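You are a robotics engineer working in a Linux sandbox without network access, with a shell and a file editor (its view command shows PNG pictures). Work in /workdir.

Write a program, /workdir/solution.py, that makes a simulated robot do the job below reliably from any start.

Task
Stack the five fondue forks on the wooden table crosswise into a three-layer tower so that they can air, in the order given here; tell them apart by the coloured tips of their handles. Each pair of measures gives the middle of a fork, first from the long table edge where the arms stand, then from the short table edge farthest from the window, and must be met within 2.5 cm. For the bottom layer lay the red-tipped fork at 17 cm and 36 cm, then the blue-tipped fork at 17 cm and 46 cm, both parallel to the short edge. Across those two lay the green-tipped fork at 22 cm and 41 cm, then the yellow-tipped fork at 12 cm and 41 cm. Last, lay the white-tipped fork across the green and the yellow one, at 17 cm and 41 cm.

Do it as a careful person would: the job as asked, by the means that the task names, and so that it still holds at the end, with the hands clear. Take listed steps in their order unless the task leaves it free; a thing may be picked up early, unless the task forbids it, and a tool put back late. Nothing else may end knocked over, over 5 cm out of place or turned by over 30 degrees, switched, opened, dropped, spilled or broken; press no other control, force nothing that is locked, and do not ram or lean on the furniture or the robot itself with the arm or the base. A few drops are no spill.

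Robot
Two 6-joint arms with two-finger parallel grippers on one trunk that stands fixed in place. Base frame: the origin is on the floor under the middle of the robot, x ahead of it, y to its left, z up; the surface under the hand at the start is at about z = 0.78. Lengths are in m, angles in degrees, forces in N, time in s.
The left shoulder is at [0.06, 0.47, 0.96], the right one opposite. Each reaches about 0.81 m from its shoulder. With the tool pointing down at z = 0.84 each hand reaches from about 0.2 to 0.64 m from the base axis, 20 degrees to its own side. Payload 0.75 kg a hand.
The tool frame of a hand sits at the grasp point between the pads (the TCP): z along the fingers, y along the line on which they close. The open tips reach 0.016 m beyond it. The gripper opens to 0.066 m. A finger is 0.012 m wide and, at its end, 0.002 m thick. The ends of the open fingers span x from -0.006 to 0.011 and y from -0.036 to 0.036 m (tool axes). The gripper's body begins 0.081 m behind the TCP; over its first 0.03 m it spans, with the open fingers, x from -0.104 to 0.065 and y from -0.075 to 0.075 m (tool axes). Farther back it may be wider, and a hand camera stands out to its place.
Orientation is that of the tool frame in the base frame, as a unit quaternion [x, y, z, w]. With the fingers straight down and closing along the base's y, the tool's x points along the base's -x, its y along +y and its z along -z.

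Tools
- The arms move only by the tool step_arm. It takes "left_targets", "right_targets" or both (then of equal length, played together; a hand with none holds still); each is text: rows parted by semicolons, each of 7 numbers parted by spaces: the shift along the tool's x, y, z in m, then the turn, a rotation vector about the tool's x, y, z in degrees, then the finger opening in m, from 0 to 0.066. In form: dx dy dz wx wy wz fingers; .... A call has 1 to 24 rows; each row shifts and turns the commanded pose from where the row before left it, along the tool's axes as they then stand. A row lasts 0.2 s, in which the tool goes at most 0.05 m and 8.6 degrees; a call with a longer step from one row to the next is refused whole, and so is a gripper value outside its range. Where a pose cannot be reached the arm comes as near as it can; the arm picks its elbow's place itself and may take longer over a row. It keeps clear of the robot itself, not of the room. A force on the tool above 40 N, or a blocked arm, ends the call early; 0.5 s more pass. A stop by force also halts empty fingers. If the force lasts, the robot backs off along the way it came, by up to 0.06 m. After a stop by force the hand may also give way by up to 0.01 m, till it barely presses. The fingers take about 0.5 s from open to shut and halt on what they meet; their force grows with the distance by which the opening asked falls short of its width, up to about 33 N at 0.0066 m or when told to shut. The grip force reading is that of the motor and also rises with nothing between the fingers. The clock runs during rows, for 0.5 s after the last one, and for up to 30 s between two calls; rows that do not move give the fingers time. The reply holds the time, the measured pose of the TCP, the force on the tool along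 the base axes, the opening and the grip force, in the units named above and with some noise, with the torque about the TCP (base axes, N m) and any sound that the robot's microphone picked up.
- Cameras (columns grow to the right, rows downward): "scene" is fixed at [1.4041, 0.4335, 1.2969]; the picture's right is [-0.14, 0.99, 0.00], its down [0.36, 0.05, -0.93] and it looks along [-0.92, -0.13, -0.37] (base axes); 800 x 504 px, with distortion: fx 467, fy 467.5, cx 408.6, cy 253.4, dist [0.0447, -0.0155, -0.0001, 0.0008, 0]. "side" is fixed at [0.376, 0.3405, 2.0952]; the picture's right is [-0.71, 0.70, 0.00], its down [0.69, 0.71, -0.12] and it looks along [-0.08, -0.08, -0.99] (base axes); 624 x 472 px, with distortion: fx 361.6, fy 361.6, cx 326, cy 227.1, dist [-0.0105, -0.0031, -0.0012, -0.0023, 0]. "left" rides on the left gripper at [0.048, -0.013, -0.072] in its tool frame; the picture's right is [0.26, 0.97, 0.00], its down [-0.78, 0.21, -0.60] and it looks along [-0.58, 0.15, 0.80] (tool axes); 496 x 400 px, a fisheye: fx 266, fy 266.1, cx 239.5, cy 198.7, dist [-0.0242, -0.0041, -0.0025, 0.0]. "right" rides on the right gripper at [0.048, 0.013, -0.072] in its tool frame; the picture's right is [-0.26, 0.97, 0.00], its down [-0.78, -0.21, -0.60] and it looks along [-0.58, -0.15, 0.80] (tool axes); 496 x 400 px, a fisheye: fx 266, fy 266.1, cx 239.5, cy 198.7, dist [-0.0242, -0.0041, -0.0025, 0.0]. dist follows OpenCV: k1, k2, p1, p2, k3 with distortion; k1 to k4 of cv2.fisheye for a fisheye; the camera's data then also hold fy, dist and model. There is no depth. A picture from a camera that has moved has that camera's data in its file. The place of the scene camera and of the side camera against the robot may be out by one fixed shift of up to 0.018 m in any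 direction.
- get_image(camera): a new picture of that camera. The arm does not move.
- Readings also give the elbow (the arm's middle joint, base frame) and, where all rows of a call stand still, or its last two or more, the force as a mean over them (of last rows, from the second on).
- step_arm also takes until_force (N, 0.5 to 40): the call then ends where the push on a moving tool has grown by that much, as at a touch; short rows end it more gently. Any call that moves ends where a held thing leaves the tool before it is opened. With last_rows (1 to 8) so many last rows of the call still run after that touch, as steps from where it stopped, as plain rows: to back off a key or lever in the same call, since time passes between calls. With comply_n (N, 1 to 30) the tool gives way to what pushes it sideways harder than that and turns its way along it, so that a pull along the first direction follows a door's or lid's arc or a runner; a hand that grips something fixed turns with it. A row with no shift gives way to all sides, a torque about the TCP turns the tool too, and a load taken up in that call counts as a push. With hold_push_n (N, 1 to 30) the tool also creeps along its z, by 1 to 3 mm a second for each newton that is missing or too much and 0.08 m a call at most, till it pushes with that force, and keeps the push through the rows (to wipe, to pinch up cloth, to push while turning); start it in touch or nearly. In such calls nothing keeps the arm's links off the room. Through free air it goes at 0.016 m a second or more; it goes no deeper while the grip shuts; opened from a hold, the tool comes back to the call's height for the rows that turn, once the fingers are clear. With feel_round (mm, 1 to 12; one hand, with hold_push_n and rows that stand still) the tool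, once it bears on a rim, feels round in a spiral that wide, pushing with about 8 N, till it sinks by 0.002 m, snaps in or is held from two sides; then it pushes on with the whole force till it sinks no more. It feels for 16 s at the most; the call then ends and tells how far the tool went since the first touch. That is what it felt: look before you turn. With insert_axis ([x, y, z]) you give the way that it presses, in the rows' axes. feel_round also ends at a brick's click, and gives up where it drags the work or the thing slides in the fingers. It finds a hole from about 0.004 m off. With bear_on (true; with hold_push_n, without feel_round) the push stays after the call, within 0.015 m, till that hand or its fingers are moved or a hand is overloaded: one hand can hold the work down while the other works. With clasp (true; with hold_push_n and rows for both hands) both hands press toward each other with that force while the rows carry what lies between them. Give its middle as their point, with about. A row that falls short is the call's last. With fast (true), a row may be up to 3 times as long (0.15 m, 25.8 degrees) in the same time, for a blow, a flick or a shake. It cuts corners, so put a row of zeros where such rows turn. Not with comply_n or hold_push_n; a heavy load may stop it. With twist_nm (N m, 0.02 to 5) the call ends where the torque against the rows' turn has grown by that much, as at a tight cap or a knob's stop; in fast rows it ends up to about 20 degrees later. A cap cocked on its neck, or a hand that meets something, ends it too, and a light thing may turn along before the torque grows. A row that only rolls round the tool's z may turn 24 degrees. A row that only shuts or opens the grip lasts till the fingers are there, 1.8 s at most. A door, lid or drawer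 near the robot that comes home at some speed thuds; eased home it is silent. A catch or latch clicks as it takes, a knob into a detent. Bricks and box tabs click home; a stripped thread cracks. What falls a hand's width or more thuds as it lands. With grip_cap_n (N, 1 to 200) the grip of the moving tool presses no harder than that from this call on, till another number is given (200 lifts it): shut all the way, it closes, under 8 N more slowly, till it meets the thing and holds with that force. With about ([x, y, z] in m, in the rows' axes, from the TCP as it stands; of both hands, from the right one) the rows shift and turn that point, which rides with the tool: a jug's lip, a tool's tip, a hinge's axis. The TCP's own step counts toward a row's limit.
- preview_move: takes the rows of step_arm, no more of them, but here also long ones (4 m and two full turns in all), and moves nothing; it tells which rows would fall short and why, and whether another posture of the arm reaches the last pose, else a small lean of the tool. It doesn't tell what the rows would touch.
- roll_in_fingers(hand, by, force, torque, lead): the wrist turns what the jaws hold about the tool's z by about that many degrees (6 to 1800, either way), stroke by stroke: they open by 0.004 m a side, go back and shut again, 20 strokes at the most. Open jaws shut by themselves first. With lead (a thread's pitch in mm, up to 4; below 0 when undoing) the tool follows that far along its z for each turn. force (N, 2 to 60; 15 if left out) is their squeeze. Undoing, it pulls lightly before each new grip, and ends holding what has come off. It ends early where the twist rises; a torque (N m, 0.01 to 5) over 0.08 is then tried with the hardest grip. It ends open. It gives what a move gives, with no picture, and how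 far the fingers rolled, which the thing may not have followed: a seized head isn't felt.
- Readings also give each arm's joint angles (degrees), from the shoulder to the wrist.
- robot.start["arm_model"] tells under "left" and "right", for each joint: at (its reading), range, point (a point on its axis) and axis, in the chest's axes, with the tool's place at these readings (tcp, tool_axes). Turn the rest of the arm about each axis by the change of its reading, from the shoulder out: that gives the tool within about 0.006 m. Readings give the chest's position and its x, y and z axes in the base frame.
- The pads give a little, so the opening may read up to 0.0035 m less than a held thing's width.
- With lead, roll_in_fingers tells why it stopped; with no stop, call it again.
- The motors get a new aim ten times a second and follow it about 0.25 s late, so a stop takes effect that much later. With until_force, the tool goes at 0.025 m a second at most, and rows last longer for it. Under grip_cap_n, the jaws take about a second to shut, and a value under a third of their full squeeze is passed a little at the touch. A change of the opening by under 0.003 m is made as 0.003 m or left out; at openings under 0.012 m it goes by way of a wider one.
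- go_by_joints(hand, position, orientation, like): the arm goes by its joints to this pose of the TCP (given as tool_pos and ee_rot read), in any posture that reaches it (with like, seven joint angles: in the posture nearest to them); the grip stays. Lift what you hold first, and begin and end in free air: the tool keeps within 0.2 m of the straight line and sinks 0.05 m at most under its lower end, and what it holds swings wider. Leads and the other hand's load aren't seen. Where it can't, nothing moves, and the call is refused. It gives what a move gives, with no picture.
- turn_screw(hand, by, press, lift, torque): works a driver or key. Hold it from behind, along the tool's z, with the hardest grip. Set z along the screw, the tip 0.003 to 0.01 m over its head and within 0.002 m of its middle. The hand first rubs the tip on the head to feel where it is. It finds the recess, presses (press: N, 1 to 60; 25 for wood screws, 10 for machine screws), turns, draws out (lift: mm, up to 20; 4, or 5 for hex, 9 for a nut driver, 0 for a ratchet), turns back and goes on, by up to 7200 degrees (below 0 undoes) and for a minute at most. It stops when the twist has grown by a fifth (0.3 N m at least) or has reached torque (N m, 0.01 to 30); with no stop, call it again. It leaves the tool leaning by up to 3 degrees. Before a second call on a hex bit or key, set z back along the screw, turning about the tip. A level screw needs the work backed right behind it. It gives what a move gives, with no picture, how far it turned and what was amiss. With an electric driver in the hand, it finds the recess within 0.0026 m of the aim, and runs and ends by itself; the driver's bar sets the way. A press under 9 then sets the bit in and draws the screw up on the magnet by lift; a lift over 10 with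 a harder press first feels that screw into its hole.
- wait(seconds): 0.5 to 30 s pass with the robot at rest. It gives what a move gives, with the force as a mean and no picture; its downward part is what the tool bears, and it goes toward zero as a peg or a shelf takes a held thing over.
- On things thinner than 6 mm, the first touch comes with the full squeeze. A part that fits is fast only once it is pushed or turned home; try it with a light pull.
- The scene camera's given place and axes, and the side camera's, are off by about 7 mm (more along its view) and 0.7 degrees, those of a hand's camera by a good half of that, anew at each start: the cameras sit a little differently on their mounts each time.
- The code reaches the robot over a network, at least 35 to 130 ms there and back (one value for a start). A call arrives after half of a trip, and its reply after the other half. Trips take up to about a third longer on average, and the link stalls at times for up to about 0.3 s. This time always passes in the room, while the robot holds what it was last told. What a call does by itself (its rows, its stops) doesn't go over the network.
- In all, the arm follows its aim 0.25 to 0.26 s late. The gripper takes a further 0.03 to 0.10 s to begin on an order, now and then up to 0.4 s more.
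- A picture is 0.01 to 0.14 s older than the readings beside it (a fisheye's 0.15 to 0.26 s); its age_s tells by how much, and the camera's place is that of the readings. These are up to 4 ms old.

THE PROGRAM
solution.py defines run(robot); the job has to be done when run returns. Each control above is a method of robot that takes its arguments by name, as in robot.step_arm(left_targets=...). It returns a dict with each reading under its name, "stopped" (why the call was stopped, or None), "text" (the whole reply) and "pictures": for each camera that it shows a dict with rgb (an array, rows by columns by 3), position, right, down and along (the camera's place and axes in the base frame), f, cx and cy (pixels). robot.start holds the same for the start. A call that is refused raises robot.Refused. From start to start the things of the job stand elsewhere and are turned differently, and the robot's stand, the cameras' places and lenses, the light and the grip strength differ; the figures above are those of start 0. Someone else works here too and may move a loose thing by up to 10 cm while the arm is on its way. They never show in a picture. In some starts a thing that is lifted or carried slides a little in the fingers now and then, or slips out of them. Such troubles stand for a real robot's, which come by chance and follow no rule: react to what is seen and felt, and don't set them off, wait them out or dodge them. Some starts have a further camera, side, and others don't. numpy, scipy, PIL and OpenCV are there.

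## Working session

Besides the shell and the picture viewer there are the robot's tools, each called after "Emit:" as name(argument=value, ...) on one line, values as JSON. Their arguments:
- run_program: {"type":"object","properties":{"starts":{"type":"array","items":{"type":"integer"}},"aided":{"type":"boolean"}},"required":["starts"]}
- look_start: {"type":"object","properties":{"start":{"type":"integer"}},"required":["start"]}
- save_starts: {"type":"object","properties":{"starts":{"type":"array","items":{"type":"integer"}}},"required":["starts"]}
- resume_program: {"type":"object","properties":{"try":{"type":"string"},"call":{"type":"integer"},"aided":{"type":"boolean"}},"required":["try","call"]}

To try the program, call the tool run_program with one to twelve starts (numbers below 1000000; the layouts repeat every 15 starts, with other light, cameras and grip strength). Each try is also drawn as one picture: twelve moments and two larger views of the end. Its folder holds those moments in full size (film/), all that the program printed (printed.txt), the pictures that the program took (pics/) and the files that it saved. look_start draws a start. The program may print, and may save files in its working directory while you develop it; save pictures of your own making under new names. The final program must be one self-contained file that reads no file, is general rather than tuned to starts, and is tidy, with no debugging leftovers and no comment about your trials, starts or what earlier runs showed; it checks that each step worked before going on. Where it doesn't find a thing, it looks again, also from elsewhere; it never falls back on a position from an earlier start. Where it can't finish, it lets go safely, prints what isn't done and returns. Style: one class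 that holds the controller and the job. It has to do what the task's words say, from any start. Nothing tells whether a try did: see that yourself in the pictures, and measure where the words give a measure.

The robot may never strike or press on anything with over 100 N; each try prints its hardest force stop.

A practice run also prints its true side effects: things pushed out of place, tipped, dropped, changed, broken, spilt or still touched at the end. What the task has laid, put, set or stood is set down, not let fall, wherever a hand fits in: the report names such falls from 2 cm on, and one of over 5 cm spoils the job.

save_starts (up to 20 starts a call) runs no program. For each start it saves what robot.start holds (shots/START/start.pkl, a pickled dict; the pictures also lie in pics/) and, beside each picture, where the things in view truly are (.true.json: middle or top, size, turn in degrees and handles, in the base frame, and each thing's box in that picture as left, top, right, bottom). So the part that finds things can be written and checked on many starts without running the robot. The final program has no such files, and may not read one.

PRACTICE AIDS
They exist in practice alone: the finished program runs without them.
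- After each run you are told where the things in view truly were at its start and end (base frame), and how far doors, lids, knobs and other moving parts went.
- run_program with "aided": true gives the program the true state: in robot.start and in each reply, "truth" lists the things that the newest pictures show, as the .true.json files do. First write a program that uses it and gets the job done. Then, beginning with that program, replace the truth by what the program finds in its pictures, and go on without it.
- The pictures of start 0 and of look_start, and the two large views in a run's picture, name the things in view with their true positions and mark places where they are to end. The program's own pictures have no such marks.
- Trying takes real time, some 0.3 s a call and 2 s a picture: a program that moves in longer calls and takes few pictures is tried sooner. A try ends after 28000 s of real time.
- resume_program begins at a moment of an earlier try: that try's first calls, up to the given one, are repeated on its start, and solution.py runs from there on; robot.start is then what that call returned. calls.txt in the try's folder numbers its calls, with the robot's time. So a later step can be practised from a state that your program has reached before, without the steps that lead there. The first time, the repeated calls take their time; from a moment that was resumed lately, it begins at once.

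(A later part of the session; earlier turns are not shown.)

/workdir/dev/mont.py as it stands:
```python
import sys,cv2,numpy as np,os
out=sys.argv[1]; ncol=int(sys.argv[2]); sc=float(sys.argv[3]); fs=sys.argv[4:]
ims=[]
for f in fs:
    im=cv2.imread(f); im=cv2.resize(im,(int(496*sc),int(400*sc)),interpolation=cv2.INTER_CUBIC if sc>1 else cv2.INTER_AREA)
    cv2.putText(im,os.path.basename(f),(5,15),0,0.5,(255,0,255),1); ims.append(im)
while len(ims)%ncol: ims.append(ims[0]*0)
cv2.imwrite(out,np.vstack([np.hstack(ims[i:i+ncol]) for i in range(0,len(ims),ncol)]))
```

Emit:
run_program(starts=[2000,2001,2002,2003,2004,2005,2006,2007,2008,2009,2010,2011])

```text
start 2000: the program ran to its end; ended at 275 s after 180 calls; force stops 0; side effects: none; picture: runs/016_start2000/film.png
truly, at the start (base frame, m): fondue fork middle [0.354, 0.26, 0.785], turned 0.0 degrees; table edge top [0.39, 0.45, 0.78], turned 0.0 degrees; fondue fork middle [0.359, 0.297, 0.785], turned 0.0 degrees; fondue fork middle [0.376, -0.314, 0.785], turned 90.0 degrees; fondue fork middle [0.422, -0.279, 0.785], turned 90.0 degrees; fondue fork middle [0.387, 0.434, 0.785], turned 0.0 degrees; kitchen scale tare button middle [0.574, 0.095, 0.799], slid to -0.0 (shut 0.0, open 0.002); chicory leaf middle [0.546, 0.366, 0.785], turned -89.0 degrees; kitchen scale middle [0.66, 0.15, 0.789], turned -90.0 degrees; chicory leaf middle [0.6, 0.368, 0.785], turned -91.0 degrees; apple ring middle [0.672, 0.326, 0.784], turned -97.0 degrees; chicory leaf middle [0.541, 0.493, 0.785], turned -90.0 degrees; apple ring middle [0.672, 0.415, 0.784], turned -96.0 degrees; flake roller crank middle [0.684, -0.34, 0.882], turned to -0.0 degrees (shut 0.0, open 360.0); chicory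 leaf middle [0.602, 0.492, 0.785], turned -91.0 degrees
truly, at the end (base frame, m): fondue fork middle [0.422, -0.045, 0.785], turned 0.0 degrees; table edge top [0.39, 0.45, 0.78], turned 0.0 degrees; fondue fork middle [0.42, 0.059, 0.785], turned 0.0 degrees; fondue fork middle [0.468, 0.013, 0.789], turned 89.0 degrees; fondue fork middle [0.369, 0.014, 0.795], turned 90.0 degrees; fondue fork middle [0.42, 0.006, 0.796], turned 0.0 degrees; chicory leaf middle [0.546, 0.366, 0.785], turned -89.0 degrees; chicory leaf middle [0.541, 0.493, 0.785], turned -90.0 degrees; chicory leaf middle [0.6, 0.368, 0.785], turned -91.0 degrees; chicory leaf middle [0.602, 0.492, 0.785], turned -91.0 degrees; flake roller crank middle [0.684, -0.34, 0.882], turned to -0.0 degrees (shut 0.0, open 360.0); apple ring middle [0.672, 0.326, 0.784], turned -97.0 degrees; kitchen scale tare button middle [0.574, 0.095, 0.799], slid to -0.0 (shut 0.0, open 0.002); apple ring middle [0.672, 0.415, 0.784], turned -96.0 degrees; apple ring middle [0.673, 0.504, 0.784], turned -114.0 degrees
truly, parts that move: kitchen scale tare button slides from 0 (shut) to 2 (open) mm: -0 at the start, -0 to -0 on the way, -0 at the end; flake roller crank turns from 0 (shut) to 360 (open) degrees: -0 at the start, -0 to -0 on the way, -0 at the end
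The tower stands.

start 2001: the program ran to its end; ended at 291 s after 191 calls; force stops 0; side effects: none; picture: runs/016_start2001/film.png
truly, at the start (base frame, m): fondue fork middle [0.339, 0.194, 0.785], turned 0.0 degrees; table edge top [0.34, 0.4, 0.78], turned 0.0 degrees; fondue fork middle [0.326, 0.221, 0.785], turned 0.0 degrees; fondue fork middle [0.373, -0.263, 0.785], turned 90.0 degrees; fondue fork middle [0.498, -0.267, 0.785], turned 90.0 degrees; fondue fork middle [0.315, 0.36, 0.785], turned 0.0 degrees; kitchen scale tare button middle [0.524, 0.045, 0.799], slid to -0.0 (shut 0.0, open 0.002); chicory leaf middle [0.496, 0.316, 0.785], turned -89.0 degrees; flake roller crank middle [0.634, -0.39, 0.882], turned to -0.0 degrees (shut 0.0, open 360.0); kitchen scale middle [0.61, 0.1, 0.789], turned -90.0 degrees; chicory leaf middle [0.55, 0.318, 0.785], turned -91.0 degrees
truly, at the end (base frame, m): fondue fork middle [0.373, -0.093, 0.785], turned 0.0 degrees; table edge top [0.34, 0.4, 0.78], turned 0.0 degrees; fondue fork middle [0.372, 0.008, 0.785], turned 0.0 degrees; fondue fork middle [0.418, -0.039, 0.789], turned 90.0 degrees; fondue fork middle [0.319, -0.04, 0.795], turned 90.0 degrees; fondue fork middle [0.372, -0.044, 0.796], turned 0.0 degrees; chicory leaf middle [0.496, 0.316, 0.785], turned -89.0 degrees; chicory leaf middle [0.491, 0.443, 0.785], turned -90.0 degrees; chicory leaf middle [0.55, 0.318, 0.785], turned -91.0 degrees; chicory leaf middle [0.552, 0.442, 0.785], turned -91.0 degrees; flake roller crank middle [0.634, -0.39, 0.882], turned to -0.0 degrees (shut 0.0, open 360.0); apple ring middle [0.622, 0.365, 0.784], turned -96.0 degrees; apple ring middle [0.622, 0.276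, 0.784], turned -97.0 degrees; apple ring middle [0.623, 0.454, 0.784], turned -114.0 degrees; kitchen scale tare button middle [0.524, 0.045, 0.799], slid to -0.0 (shut 0.0, open 0.002); kitchen scale middle [0.61, 0.1, 0.789], turned -90.0 degrees
truly, parts that move: kitchen scale tare button slides from 0 (shut) to 2 (open) mm: -0 at the start, -0 to -0 on the way, -0 at the end; flake roller crank turns from 0 (shut) to 360 (open) degrees: -0 at the start, -0 to -0 on the way, -0 at the end
The tower stands.

start 2002: the program ran to its end; ended at 310 s after 209 calls; force stops 0; side effects: none; picture: runs/016_start2002/film.png
truly, at the start (base frame, m): fondue fork middle [0.364, 0.176, 0.785], turned 0.0 degrees; table edge top [0.39, 0.4, 0.78], turned 0.0 degrees; fondue fork middle [0.386, 0.268, 0.785], turned 0.0 degrees; fondue fork middle [0.411, -0.361, 0.785], turned 90.0 degrees; fondue fork middle [0.469, -0.349, 0.785], turned 90.0 degrees; fondue fork middle [0.345, 0.318, 0.785], turned 0.0 degrees; kitchen scale tare button middle [0.574, 0.045, 0.799], slid to -0.0 (shut 0.0, open 0.002); chicory leaf middle [0.546, 0.316, 0.785], turned -89.0 degrees; kitchen scale middle [0.66, 0.1, 0.789], turned -90.0 degrees; chicory leaf middle [0.6, 0.318, 0.785], turned -91.0 degrees; apple ring middle [0.672, 0.276, 0.784], turned -97.0 degrees; chicory leaf middle [0.541, 0.443, 0.785], turned -90.0 degrees
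truly, at the end (base frame, m): fondue fork middle [0.421, -0.092, 0.785], turned 0.0 degrees; table edge top [0.39, 0.4, 0.78], turned 0.0 degrees; fondue fork middle [0.421, 0.008, 0.785], turned -1.0 degrees; fondue fork middle [0.466, -0.036, 0.789], turned 90.0 degrees; fondue fork middle [0.366, -0.035, 0.795], turned 90.0 degrees; fondue fork middle [0.42, -0.042, 0.796], turned -1.0 degrees; chicory leaf middle [0.546, 0.316, 0.785], turned -89.0 degrees; chicory leaf middle [0.541, 0.443, 0.785], turned -90.0 degrees; chicory leaf middle [0.6, 0.318, 0.785], turned -91.0 degrees; chicory leaf middle [0.602, 0.442, 0.785], turned -91.0 degrees; flake roller crank middle [0.684, -0.39, 0.882], turned to -0.0 degrees (shut 0.0, open 360.0); apple ring middle [0.672, 0.365, 0.784], turned -96.0 degrees; apple ring middle [0.672, 0.276, 0.784], turned -97.0 degrees; apple ring middle [0.673, 0.454, 0.784], turned -114.0 degrees
truly, parts that move: kitchen scale tare button slides from 0 (shut) to 2 (open) mm: -0 at the start, -0 to -0 on the way, -0 at the end; flake roller crank turns from 0 (shut) to 360 (open) degrees: -0 at the start, -0 to -0 on the way, -0 at the end
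Stopped with the red-tipped fork: stopped in row 8 (left hand): the held thing left the tool; the commanded pose is now the measured one
The tower stands.

start 2003: the program ran to its end; ended at 304 s after 205 calls; force stops 0; side effects: none; picture: runs/016_start2003/film.png
truly, at the start (base frame, m): fondue fork middle [0.334, 0.108, 0.785], turned 0.0 degrees; table edge top [0.39, 0.4, 0.78], turned 0.0 degrees; fondue fork middle [0.351, 0.223, 0.785], turned 0.0 degrees; fondue fork middle [0.536, -0.317, 0.785], turned 90.0 degrees; fondue fork middle [0.562, -0.35, 0.785], turned 90.0 degrees; fondue fork middle [0.339, 0.311, 0.785], turned 0.0 degrees; kitchen scale tare button middle [0.574, 0.045, 0.799], slid to -0.0 (shut 0.0, open 0.002); chicory leaf middle [0.546, 0.316, 0.785], turned -89.0 degrees; flake roller crank middle [0.684, -0.39, 0.882], turned to -0.0 degrees (shut 0.0, open 360.0); kitchen scale middle [0.66, 0.1, 0.789], turned -90.0 degrees; chicory leaf middle [0.6, 0.318, 0.785], turned -91.0 degrees; apple ring middle [0.672, 0.276, 0.784], turned -97.0 degrees; chicory leaf middle [0.541, 0.443, 0.785], turned -90.0 degrees
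truly, at the end (base frame, m): fondue fork middle [0.423, -0.097, 0.785], turned 0.0 degrees; table edge top [0.39, 0.4, 0.78], turned 0.0 degrees; fondue fork middle [0.421, 0.006, 0.785], turned -1.0 degrees; fondue fork middle [0.471, -0.039, 0.789], turned 90.0 degrees; fondue fork middle [0.371, -0.041, 0.795], turned 89.0 degrees; fondue fork middle [0.421, -0.046, 0.796], turned -2.0 degrees; chicory leaf middle [0.546, 0.316, 0.785], turned -89.0 degrees; chicory leaf middle [0.541, 0.443, 0.785], turned -90.0 degrees; chicory leaf middle [0.6, 0.318, 0.785], turned -91.0 degrees; chicory leaf middle [0.602, 0.442, 0.785], turned -91.0 degrees; flake roller crank middle [0.684, -0.39, 0.882], turned to -0.0 degrees (shut 0.0, open 360.0); apple ring middle [0.672, 0.365, 0.784], turned -96.0 degrees; apple ring middle [0.672, 0.276, 0.784], turned -97.0 degrees; apple ring middle [0.673, 0.454, 0.784], turned -114.0 degrees
truly, parts that move: kitchen scale tare button slides from 0 (shut) to 2 (open) mm: -0 at the start, -0 to -0 on the way, -0 at the end; flake roller crank turns from 0 (shut) to 360 (open) degrees: -0 at the start, -0 to -0 on the way, -0 at the end
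The tower stands.

start 2004: the program ran to its end; ended at 367 s after 245 calls; force stops 0; side effects: none; picture: runs/016_start2004/film.png
truly, at the start (base frame, m): fondue fork middle [0.405, 0.191, 0.785], turned 0.0 degrees; table edge top [0.44, 0.45, 0.78], turned 0.0 degrees; fondue fork middle [0.433, 0.262, 0.785], turned 0.0 degrees; fondue fork middle [0.495, -0.27, 0.785], turned 90.0 degrees; fondue fork middle [0.55, -0.216, 0.785], turned 90.0 degrees; fondue fork middle [0.438, 0.308, 0.785], turned 0.0 degrees; kitchen scale tare button middle [0.624, 0.095, 0.799], slid to -0.0 (shut 0.0, open 0.002); chicory leaf middle [0.596, 0.366, 0.785], turned -89.0 degrees; chicory leaf middle [0.65, 0.368, 0.785], turned -91.0 degrees; kitchen scale middle [0.71, 0.15, 0.789], turned -90.0 degrees; chicory leaf middle [0.591, 0.493, 0.785], turned -90.0 degrees; apple ring middle [0.722, 0.326, 0.784], turned -97.0 degrees
truly, at the end (base frame, m): fondue fork middle [0.475, -0.044, 0.785], turned -1.0 degrees; table edge top [0.44, 0.45, 0.78], turned 0.0 degrees; fondue fork middle [0.475, 0.06, 0.785], turned 0.0 degrees; fondue fork middle [0.522, 0.011, 0.789], turned 90.0 degrees; fondue fork middle [0.421, 0.012, 0.795], turned 90.0 degrees; fondue fork middle [0.475, 0.009, 0.796], turned 0.0 degrees; chicory leaf middle [0.596, 0.366, 0.785], turned -89.0 degrees; chicory leaf middle [0.591, 0.493, 0.785], turned -90.0 degrees; chicory leaf middle [0.65, 0.368, 0.785], turned -91.0 degrees; chicory leaf middle [0.652, 0.492, 0.785], turned -91.0 degrees; flake roller crank middle [0.734, -0.34, 0.882], turned to -0.0 degrees (shut 0.0, open 360.0)
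truly, parts that move: kitchen scale tare button slides from 0 (shut) to 2 (open) mm: -0 at the start, -0 to -0 on the way, -0 at the end; flake roller crank turns from 0 (shut) to 360 (open) degrees: -0 at the start, -0 to -0 on the way, -0 at the end
Stopped with the green-tipped fork: stopped in row 7 (right hand): the held thing left the tool; the commanded pose is now the measured one
The tower stands.

start 2005: the program ran to its end; ended at 286 s after 184 calls; force stops 0; side effects: none; picture: runs/016_start2005/film.png
truly, at the start (base frame, m): fondue fork middle [0.391, 0.218, 0.785], turned 0.0 degrees; table edge top [0.39, 0.45, 0.78], turned 0.0 degrees; fondue fork middle [0.417, 0.242, 0.785], turned 0.0 degrees; fondue fork middle [0.459, -0.286, 0.785], turned 90.0 degrees; fondue fork middle [0.549, -0.287, 0.785], turned 90.0 degrees; fondue fork middle [0.424, 0.275, 0.785], turned 0.0 degrees; kitchen scale tare button middle [0.574, 0.095, 0.799], slid to -0.0 (shut 0.0, open 0.002); chicory leaf middle [0.546, 0.366, 0.785], turned -89.0 degrees; kitchen scale middle [0.66, 0.15, 0.789], turned -90.0 degrees; chicory leaf middle [0.6, 0.368, 0.785], turned -91.0 degrees; apple ring middle [0.672, 0.326, 0.784], turned -97.0 degrees; chicory leaf middle [0.541, 0.493, 0.785], turned -90.0 degrees; apple ring middle [0.672, 0.415, 0.784], turned -96.0 degrees; chicory leaf middle [0.602, 0.492, 0.785], turned -91.0 degrees
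truly, at the end (base frame, m): fondue fork middle [0.423, -0.041, 0.785], turned 0.0 degrees; table edge top [0.39, 0.45, 0.78], turned 0.0 degrees; fondue fork middle [0.421, 0.059, 0.785], turned 0.0 degrees; fondue fork middle [0.47, 0.011, 0.789], turned 89.0 degrees; fondue fork middle [0.369, 0.011, 0.795], turned 90.0 degrees; fondue fork middle [0.421, 0.008, 0.796], turned 0.0 degrees; chicory leaf middle [0.546, 0.366, 0.785], turned -89.0 degrees; chicory leaf middle [0.541, 0.493, 0.785], turned -90.0 degrees; chicory leaf middle [0.6, 0.368, 0.785], turned -91.0 degrees; chicory leaf middle [0.602, 0.492, 0.785], turned -91.0 degrees; flake roller crank middle [0.684, -0.34, 0.882], turned to -0.0 degrees (shut 0.0, open 360.0); apple ring middle [0.672, 0.326, 0.784], turned -97.0 degrees; apple ring middle [0.672, 0.415, 0.784], turned -96.0 degrees; kitchen scale tare button middle [0.574, 0.095, 0.799], slid to -0.0 (shut 0.0, open 0.002); apple ring middle [0.673, 0.504, 0.784], turned -114.0 degrees
truly, parts that move: kitchen scale tare button slides from 0 (shut) to 2 (open) mm: -0 at the start, -0 to -0 on the way, -0 at the end; flake roller crank turns from 0 (shut) to 360 (open) degrees: -0 at the start, -0 to -0 on the way, -0 at the end
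The tower stands.

start 2006: the program ran to its end; ended at 306 s after 193 calls; force stops 0; side effects: none; picture: runs/016_start2006/film.png
truly, at the start (base frame, m): fondue fork middle [0.387, 0.12, 0.785], turned 0.0 degrees; table edge top [0.44, 0.4, 0.78], turned 0.0 degrees; fondue fork middle [0.437, 0.253, 0.785], turned 0.0 degrees; fondue fork middle [0.471, -0.311, 0.785], turned 90.0 degrees; fondue fork middle [0.623, -0.264, 0.785], turned 90.0 degrees; fondue fork middle [0.411, 0.318, 0.785], turned 0.0 degrees; kitchen scale tare button middle [0.624, 0.045, 0.799], slid to -0.0 (shut 0.0, open 0.002); flake roller crank middle [0.734, -0.39, 0.882], turned to -0.0 degrees (shut 0.0, open 360.0); chicory leaf middle [0.596, 0.316, 0.785], turned -89.0 degrees; kitchen scale middle [0.71, 0.1, 0.789], turned -90.0 degrees; chicory leaf middle [0.65, 0.318, 0.785], turned -91.0 degrees
truly, at the end (base frame, m): fondue fork middle [0.481, -0.088, 0.785], turned 1.0 degrees; table edge top [0.44, 0.4, 0.78], turned 0.0 degrees; fondue fork middle [0.479, 0.016, 0.785], turned 1.0 degrees; fondue fork middle [0.521, -0.039, 0.789], turned 90.0 degrees; fondue fork middle [0.421, -0.039, 0.795], turned 90.0 degrees; fondue fork middle [0.479, -0.036, 0.796], turned 1.0 degrees; chicory leaf middle [0.596, 0.316, 0.785], turned -89.0 degrees; chicory leaf middle [0.591, 0.443, 0.785], turned -90.0 degrees; chicory leaf middle [0.65, 0.318, 0.785], turned -91.0 degrees; chicory leaf middle [0.652, 0.442, 0.785], turned -91.0 degrees; flake roller crank middle [0.734, -0.39, 0.882], turned to -0.0 degrees (shut 0.0, open 360.0)
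truly, parts that move: kitchen scale tare button slides from 0 (shut) to 2 (open) mm: -0 at the start, -0 to -0 on the way, -0 at the end; flake roller crank turns from 0 (shut) to 360 (open) degrees: -0 at the start, -0 to -0 on the way, -0 at the end
The tower stands.

start 2007: the program ran to its end; ended at 305 s after 194 calls; force stops 0; side effects: none; picture: runs/016_start2007/film.png
truly, at the start (base frame, m): fondue fork middle [0.405, 0.181, 0.785], turned 0.0 degrees; table edge top [0.39, 0.45, 0.78], turned 0.0 degrees; fondue fork middle [0.347, 0.266, 0.785], turned 0.0 degrees; fondue fork middle [0.508, -0.266, 0.785], turned 90.0 degrees; fondue fork middle [0.555, -0.301, 0.785], turned 90.0 degrees; fondue fork middle [0.345, 0.351, 0.785], turned 0.0 degrees; kitchen scale tare button middle [0.574, 0.095, 0.799], slid to -0.0 (shut 0.0, open 0.002); chicory leaf middle [0.546, 0.366, 0.785], turned -89.0 degrees; kitchen scale middle [0.66, 0.15, 0.789], turned -90.0 degrees; chicory leaf middle [0.6, 0.368, 0.785], turned -91.0 degrees
truly, at the end (base frame, m): fondue fork middle [0.422, -0.041, 0.785], turned 0.0 degrees; table edge top [0.39, 0.45, 0.78], turned 0.0 degrees; fondue fork middle [0.42, 0.06, 0.785], turned 0.0 degrees; fondue fork middle [0.471, 0.011, 0.789], turned 91.0 degrees; fondue fork middle [0.37, 0.011, 0.795], turned 91.0 degrees; fondue fork middle [0.422, 0.009, 0.796], turned 0.0 degrees; chicory leaf middle [0.546, 0.366, 0.785], turned -89.0 degrees; chicory leaf middle [0.541, 0.493, 0.785], turned -90.0 degrees; chicory leaf middle [0.6, 0.368, 0.785], turned -91.0 degrees; chicory leaf middle [0.602, 0.492, 0.785], turned -91.0 degrees; flake roller crank middle [0.684, -0.34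, 0.882], turned to -0.0 degrees (shut 0.0, open 360.0); apple ring middle [0.672, 0.326, 0.784], turned -97.0 degrees; apple ring middle [0.672, 0.415, 0.784], turned -96.0 degrees; kitchen scale tare button middle [0.574, 0.095, 0.799], slid to -0.0 (shut 0.0, open 0.002); apple ring middle [0.673, 0.504, 0.784], turned -114.0 degrees; kitchen scale middle [0.66, 0.15, 0.789], turned -90.0 degrees
truly, parts that move: kitchen scale tare button slides from 0 (shut) to 2 (open) mm: -0 at the start, -0 to -0 on the way, -0 at the end; flake roller crank turns from 0 (shut) to 360 (open) degrees: -0 at the start, -0 to -0 on the way, -0 at the end
The tower stands.

start 2008: the program ran to its end; ended at 354 s after 239 calls; force stops 0; side effects: none; picture: runs/016_start2008/film.png
truly, at the start (base frame, m): fondue fork middle [0.351, 0.153, 0.785], turned 0.0 degrees; table edge top [0.39, 0.45, 0.78], turned 0.0 degrees; fondue fork middle [0.413, 0.181, 0.785], turned 0.0 degrees; fondue fork middle [0.394, -0.193, 0.785], turned 90.0 degrees; fondue fork middle [0.585, -0.25, 0.785], turned 90.0 degrees; fondue fork middle [0.346, 0.318, 0.785], turned 0.0 degrees; kitchen scale tare button middle [0.574, 0.095, 0.799], slid to -0.0 (shut 0.0, open 0.002); chicory leaf middle [0.546, 0.366, 0.785], turned -89.0 degrees; kitchen scale middle [0.66, 0.15, 0.789], turned -90.0 degrees; chicory leaf middle [0.6, 0.368, 0.785], turned -91.0 degrees; flake roller crank middle [0.684, -0.34, 0.882], turned to -0.0 degrees (shut 0.0, open 360.0)
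truly, at the end (base frame, m): fondue fork middle [0.421, -0.047, 0.785], turned -1.0 degrees; table edge top [0.39, 0.45, 0.78], turned 0.0 degrees; fondue fork middle [0.423, 0.053, 0.785], turned -1.0 degrees; fondue fork middle [0.467, 0.011, 0.789], turned 90.0 degrees; fondue fork middle [0.368, 0.012, 0.795], turned 90.0 degrees; fondue fork middle [0.42, 0.005, 0.796], turned -1.0 degrees; chicory leaf middle [0.546, 0.366, 0.785], turned -89.0 degrees; chicory leaf middle [0.541, 0.493, 0.785], turned -90.0 degrees; chicory leaf middle [0.6, 0.368, 0.785], turned -91.0 degrees; chicory leaf middle [0.602, 0.492, 0.785], turned -91.0 degrees; flake roller crank middle [0.684, -0.34, 0.882], turned to -0.0 degrees (shut 0.0, open 360.0); apple ring middle [0.672, 0.326, 0.784], turned -97.0 degrees; kitchen scale tare button middle [0.574, 0.095, 0.799], slid to -0.0 (shut 0.0, open 0.002); apple ring middle [0.672, 0.415, 0.784], turned -96.0 degrees; apple ring middle [0.673, 0.504, 0.784], turned -114.0 degrees
truly, parts that move: kitchen scale tare button slides from 0 (shut) to 2 (open) mm: -0 at the start, -0 to -0 on the way, -0 at the end; flake roller crank turns from 0 (shut) to 360 (open) degrees: -0 at the start, -0 to -0 on the way, -0 at the end
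Stopped with the yellow-tipped fork: stopped in row 9 (right hand): the held thing left the tool; the commanded pose is now the measured one
The tower stands.

start 2009: the program ran to its end; ended at 295 s after 196 calls; force stops 0; side effects: none; picture: runs/016_start2009/film.png
truly, at the start (base frame, m): fondue fork middle [0.405, 0.079, 0.785], turned 0.0 degrees; table edge top [0.39, 0.4, 0.78], turned 0.0 degrees; fondue fork middle [0.356, 0.209, 0.785], turned 0.0 degrees; fondue fork middle [0.438, -0.347, 0.785], turned 90.0 degrees; fondue fork middle [0.52, -0.263, 0.785], turned 90.0 degrees; fondue fork middle [0.344, 0.255, 0.785], turned 0.0 degrees; kitchen scale tare button middle [0.574, 0.045, 0.799], slid to -0.0 (shut 0.0, open 0.002); chicory leaf middle [0.546, 0.316, 0.785], turned -89.0 degrees
truly, at the end (base frame, m): fondue fork middle [0.42, -0.092, 0.785], turned 0.0 degrees; table edge top [0.39, 0.4, 0.78], turned 0.0 degrees; fondue fork middle [0.418, 0.006, 0.785], turned -1.0 degrees; fondue fork middle [0.468, -0.039, 0.789], turned 89.0 degrees; fondue fork middle [0.368, -0.039, 0.795], turned 90.0 degrees; fondue fork middle [0.417, -0.045, 0.796], turned -1.0 degrees; chicory leaf middle [0.546, 0.316, 0.785], turned -89.0 degrees; chicory leaf middle [0.541, 0.443, 0.785], turned -90.0 degrees; chicory leaf middle [0.6, 0.318, 0.785], turned -91.0 degrees; chicory leaf middle [0.602, 0.442, 0.785], turned -91.0 degrees; flake roller crank middle [0.684, -0.39, 0.882], turned to -0.0 degrees (shut 0.0, open 360.0); apple ring middle [0.672, 0.365, 0.784], turned -96.0 degrees; apple ring middle [0.672, 0.276, 0.784], turned -97.0 degrees; apple ring middle [0.673, 0.454, 0.784], turned -114.0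 degrees
truly, parts that move: kitchen scale tare button slides from 0 (shut) to 2 (open) mm: -0 at the start, -0 to -0 on the way, -0 at the end; flake roller crank turns from 0 (shut) to 360 (open) degrees: -0 at the start, -0 to -0 on the way, -0 at the end
The tower stands.

start 2010: the program ran to its end; ended at 283 s after 181 calls; force stops 0; side effects: none; picture: runs/016_start2010/film.png
truly, at the start (base frame, m): fondue fork middle [0.386, 0.159, 0.785], turned 0.0 degrees; table edge top [0.39, 0.4, 0.78], turned 0.0 degrees; fondue fork middle [0.352, 0.209, 0.785], turned 0.0 degrees; fondue fork middle [0.435, -0.252, 0.785], turned 90.0 degrees; fondue fork middle [0.553, -0.308, 0.785], turned 90.0 degrees; fondue fork middle [0.363, 0.373, 0.785], turned 0.0 degrees; kitchen scale tare button middle [0.574, 0.045, 0.799], slid to -0.0 (shut 0.0, open 0.002); chicory leaf middle [0.546, 0.316, 0.785], turned -89.0 degrees; chicory leaf middle [0.6, 0.318, 0.785], turned -91.0 degrees; kitchen scale middle [0.66, 0.1, 0.789], turned -90.0 degrees; apple ring middle [0.672, 0.276, 0.784], turned -97.0 degrees; chicory leaf middle [0.541, 0.443, 0.785], turned -90.0 degrees; flake roller crank middle [0.684, -0.39, 0.882], turned to -0.0 degrees (shut 0.0, open 360.0); chicory leaf middle [0.602, 0.442, 0.785], turned -91.0 degrees; apple ring middle [0.672, 0.365, 0.784], turned -96.0 degrees
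truly, at the end (base frame, m): fondue fork middle [0.42, -0.096, 0.785], turned -1.0 degrees; table edge top [0.39, 0.4, 0.78], turned 0.0 degrees; fondue fork middle [0.421, 0.007, 0.785], turned 0.0 degrees; fondue fork middle [0.473, -0.041, 0.789], turned 90.0 degrees; fondue fork middle [0.373, -0.041, 0.795], turned 90.0 degrees; fondue fork middle [0.42, -0.045, 0.796], turned -1.0 degrees; chicory leaf middle [0.546, 0.316, 0.785], turned -89.0 degrees; chicory leaf middle [0.541, 0.443, 0.785], turned -90.0 degrees; chicory leaf middle [0.6, 0.318, 0.785], turned -91.0 degrees; chicory leaf middle [0.602, 0.442, 0.785], turned -91.0 degrees; flake roller crank middle [0.684, -0.39, 0.882], turned to -0.0 degrees (shut 0.0, open 360.0); apple ring middle [0.672, 0.365, 0.784], turned -96.0 degrees; apple ring middle [0.672, 0.276, 0.784], turned -97.0 degrees; apple ring middle [0.673, 0.454, 0.784], turned -114.0 degrees
truly, parts that move: kitchen scale tare button slides from 0 (shut) to 2 (open) mm: -0 at the start, -0 to -0 on the way, -0 at the end; flake roller crank turns from 0 (shut) to 360 (open) degrees: -0 at the start, -0 to -0 on the way, -0 at the end
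The tower stands.

start 2011: the program ran to its end; ended at 304 s after 193 calls; force stops 0; side effects: none; picture: runs/016_start2011/film.png
truly, at the start (base frame, m): fondue fork middle [0.376, 0.069, 0.785], turned 0.0 degrees; table edge top [0.39, 0.35, 0.78], turned 0.0 degrees; fondue fork middle [0.359, 0.166, 0.785], turned 0.0 degrees; fondue fork middle [0.432, -0.391, 0.785], turned 90.0 degrees; fondue fork middle [0.558, -0.352, 0.785], turned 90.0 degrees; fondue fork middle [0.391, 0.217, 0.785], turned 0.0 degrees; kitchen scale tare button middle [0.574, -0.005, 0.799], slid to -0.0 (shut 0.0, open 0.002); chicory leaf middle [0.546, 0.266, 0.785], turned -89.0 degrees; kitchen scale middle [0.66, 0.05, 0.789], turned -90.0 degrees; chicory leaf middle [0.6, 0.268, 0.785], turned -91.0 degrees; apple ring middle [0.672, 0.226, 0.784], turned -97.0 degrees; flake roller crank middle [0.684, -0.44, 0.882], turned to -0.0 degrees (shut 0.0, open 360.0); chicory leaf middle [0.541, 0.393, 0.785], turned -90.0 degrees
truly, at the end (base frame, m): fondue fork middle [0.427, -0.145, 0.785], turned 0.0 degrees; table edge top [0.39, 0.35, 0.78], turned 0.0 degrees; fondue fork middle [0.42, -0.046, 0.785], turned 0.0 degrees; fondue fork middle [0.471, -0.09, 0.789], turned 90.0 degrees; fondue fork middle [0.37, -0.093, 0.795], turned 89.0 degrees; fondue fork middle [0.42, -0.102, 0.796], turned -5.0 degrees; chicory leaf middle [0.541, 0.393, 0.785], turned -90.0 degrees; chicory leaf middle [0.546, 0.266, 0.785], turned -89.0 degrees; chicory leaf middle [0.602, 0.392, 0.785], turned -91.0 degrees; chicory leaf middle [0.6, 0.268, 0.785], turned -91.0 degrees; flake roller crank middle [0.684, -0.44, 0.882], turned to -0.0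 degrees (shut 0.0, open 360.0); apple ring middle [0.673, 0.404, 0.784], turned -114.0 degrees; apple ring middle [0.672, 0.315, 0.784], turned -96.0 degrees; apple ring middle [0.672, 0.226, 0.784], turned -97.0 degrees; small baking sheet middle [0.64, 0.58, 0.789], turned 90.0 degrees
truly, parts that move: kitchen scale tare button slides from 0 (shut) to 2 (open) mm: -0 at the start, -0 to -0 on the way, -0 at the end; flake roller crank turns from 0 (shut) to 360 (open) degrees: -0 at the start, -0 to -0 on the way, -0 at the end
The tower stands.
```

```bash
cd /workdir; ls runs/016_start2011; cat dev/score.py | head -40
```

```text
calls.txt
film
film.png
pics
printed.txt
solution.py
# summary of debug runs: events and final errors
from bench import *
import glob
np.set_printoptions(precision=1,suppress=True,linewidth=200)
for d in sorted(sum((glob.glob(f'/workdir/runs/{a}*') for a in sys.argv[1:]),[])):
    run=os.path.basename(d); L=load(run); last,c=initial(int(run.split('start')[1])); ev=[]; t=0; fmax=0; oor=0
    for e in L[1:]:
        if e[0] in('step_arm','wait'):
            t=e[3]['time_s']; h=list(e[2])[0].split('_')[0]
            if e[3]['stopped']: ev.append('STOP@%.0f'%t)
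            if 'out of reach' in e[3]['text']: ev.append('OOR@%.0f:%s'%(t,e[1][-2]))
            if h in('left','right') and 'travel' not in e[1] and e[3][h+'_ft_force'][2]>fmax: fmax=e[3][h+'_ft_force'][2]
        if e[0]=='truth': assign(last,e[2])
        if e[0]=='get_image': assign(last,e[3].get('truth'))
        if e[0]=='enter' and e[1][-1] in('search','free_place'): ev.append(e[1][-1][:4]+':'+e[2][0][0])
        if e[0]=='leave':
            n=e[1][-1]
            if n=='take': ev.append('T' if e[2] else 'miss@%.0f'%t)
            if n=='in_hand': ev.append('None' if e[2] is None else '%.0f'%(e[2]*1000))
            if n=='inspect': ev.append('L%d |'%e[3]['laid'])
            if n=='measure_table': tb=e[3]['table']
    G={k:c+v[:2] for k,v in M.STEPS.items()}
    print(run,'table',((tb[:2]-c)*1000).round(0),tb[2].round(1),'Fz',fmax,'err',*[((last[k]['centre'][:2]-G[k])*1000).round().astype(int) for k in COL]); print('    ',*ev)
```

View /workdir/runs/016_start2011/film.png

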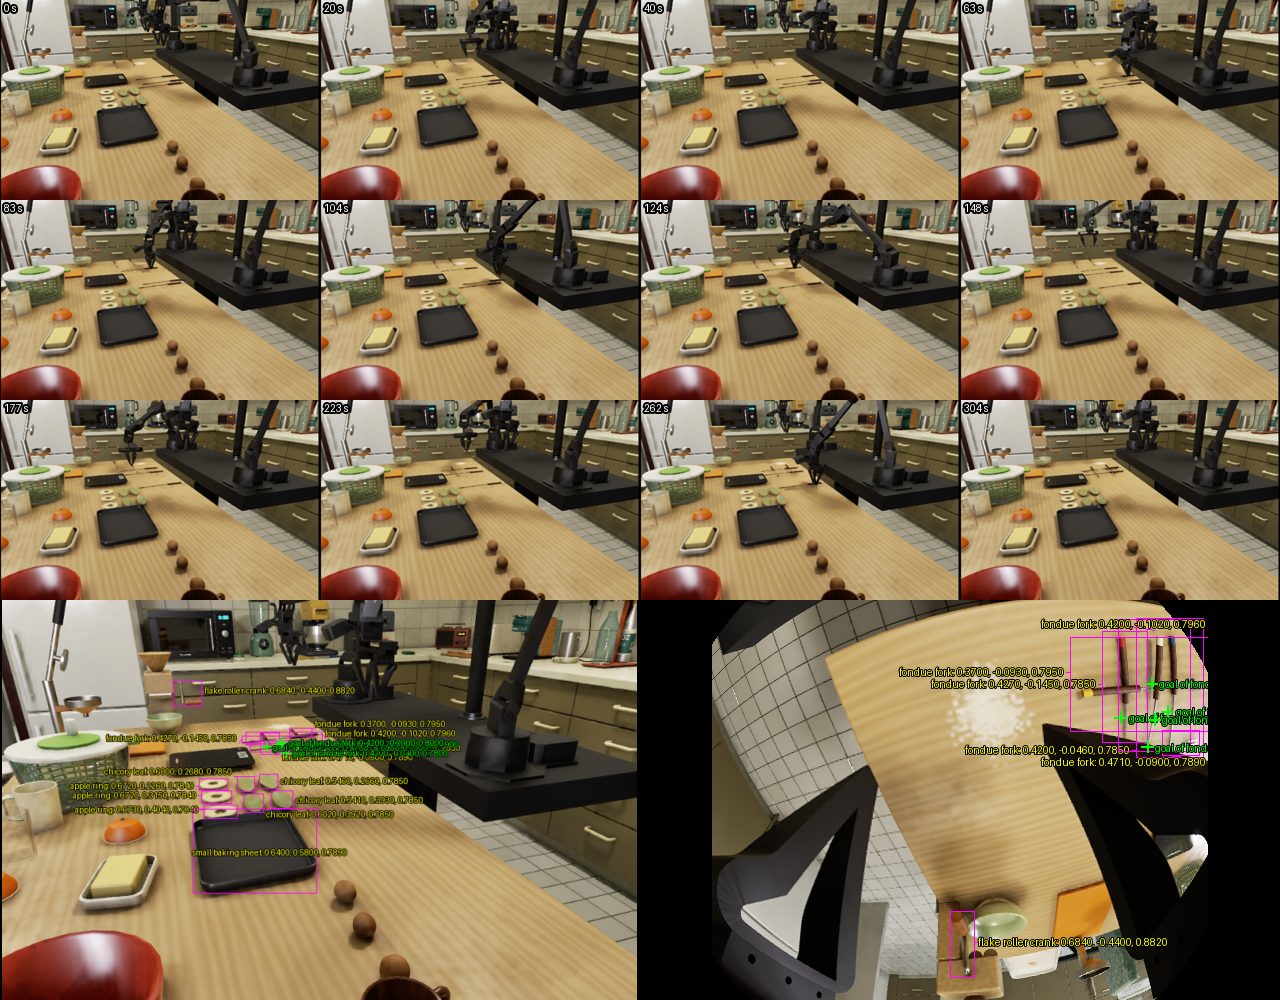

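```bash
cd /workdir/dev; export OMP_NUM_THREADS=1; f=""; for s in 2002 2004 2008 2011; do f="$f $(ls ../runs/016_start$s/pics/*.png | tail -1)"; done; echo $f; python3 mont.py /workdir/v/o.png 2 1.3 $f; for s in 2002 2004 2008 2011; do cat ../runs/016_start$s/printed.txt; done
```

```text
../runs/016_start2002/pics/243_left.png ../runs/016_start2004/pics/283_left.png ../runs/016_start2008/pics/277_left.png ../runs/016_start2011/pics/226_right.png
Stopped with the red-tipped fork: stopped in row 8 (left hand): the held thing left the tool; the commanded pose is now the measured one
The tower stands.
Stopped with the green-tipped fork: stopped in row 7 (right hand): the held thing left the tool; the commanded pose is now the measured one
The tower stands.
Stopped with the yellow-tipped fork: stopped in row 9 (right hand): the held thing left the tool; the commanded pose is now the measured one
The tower stands.
The tower stands.
```

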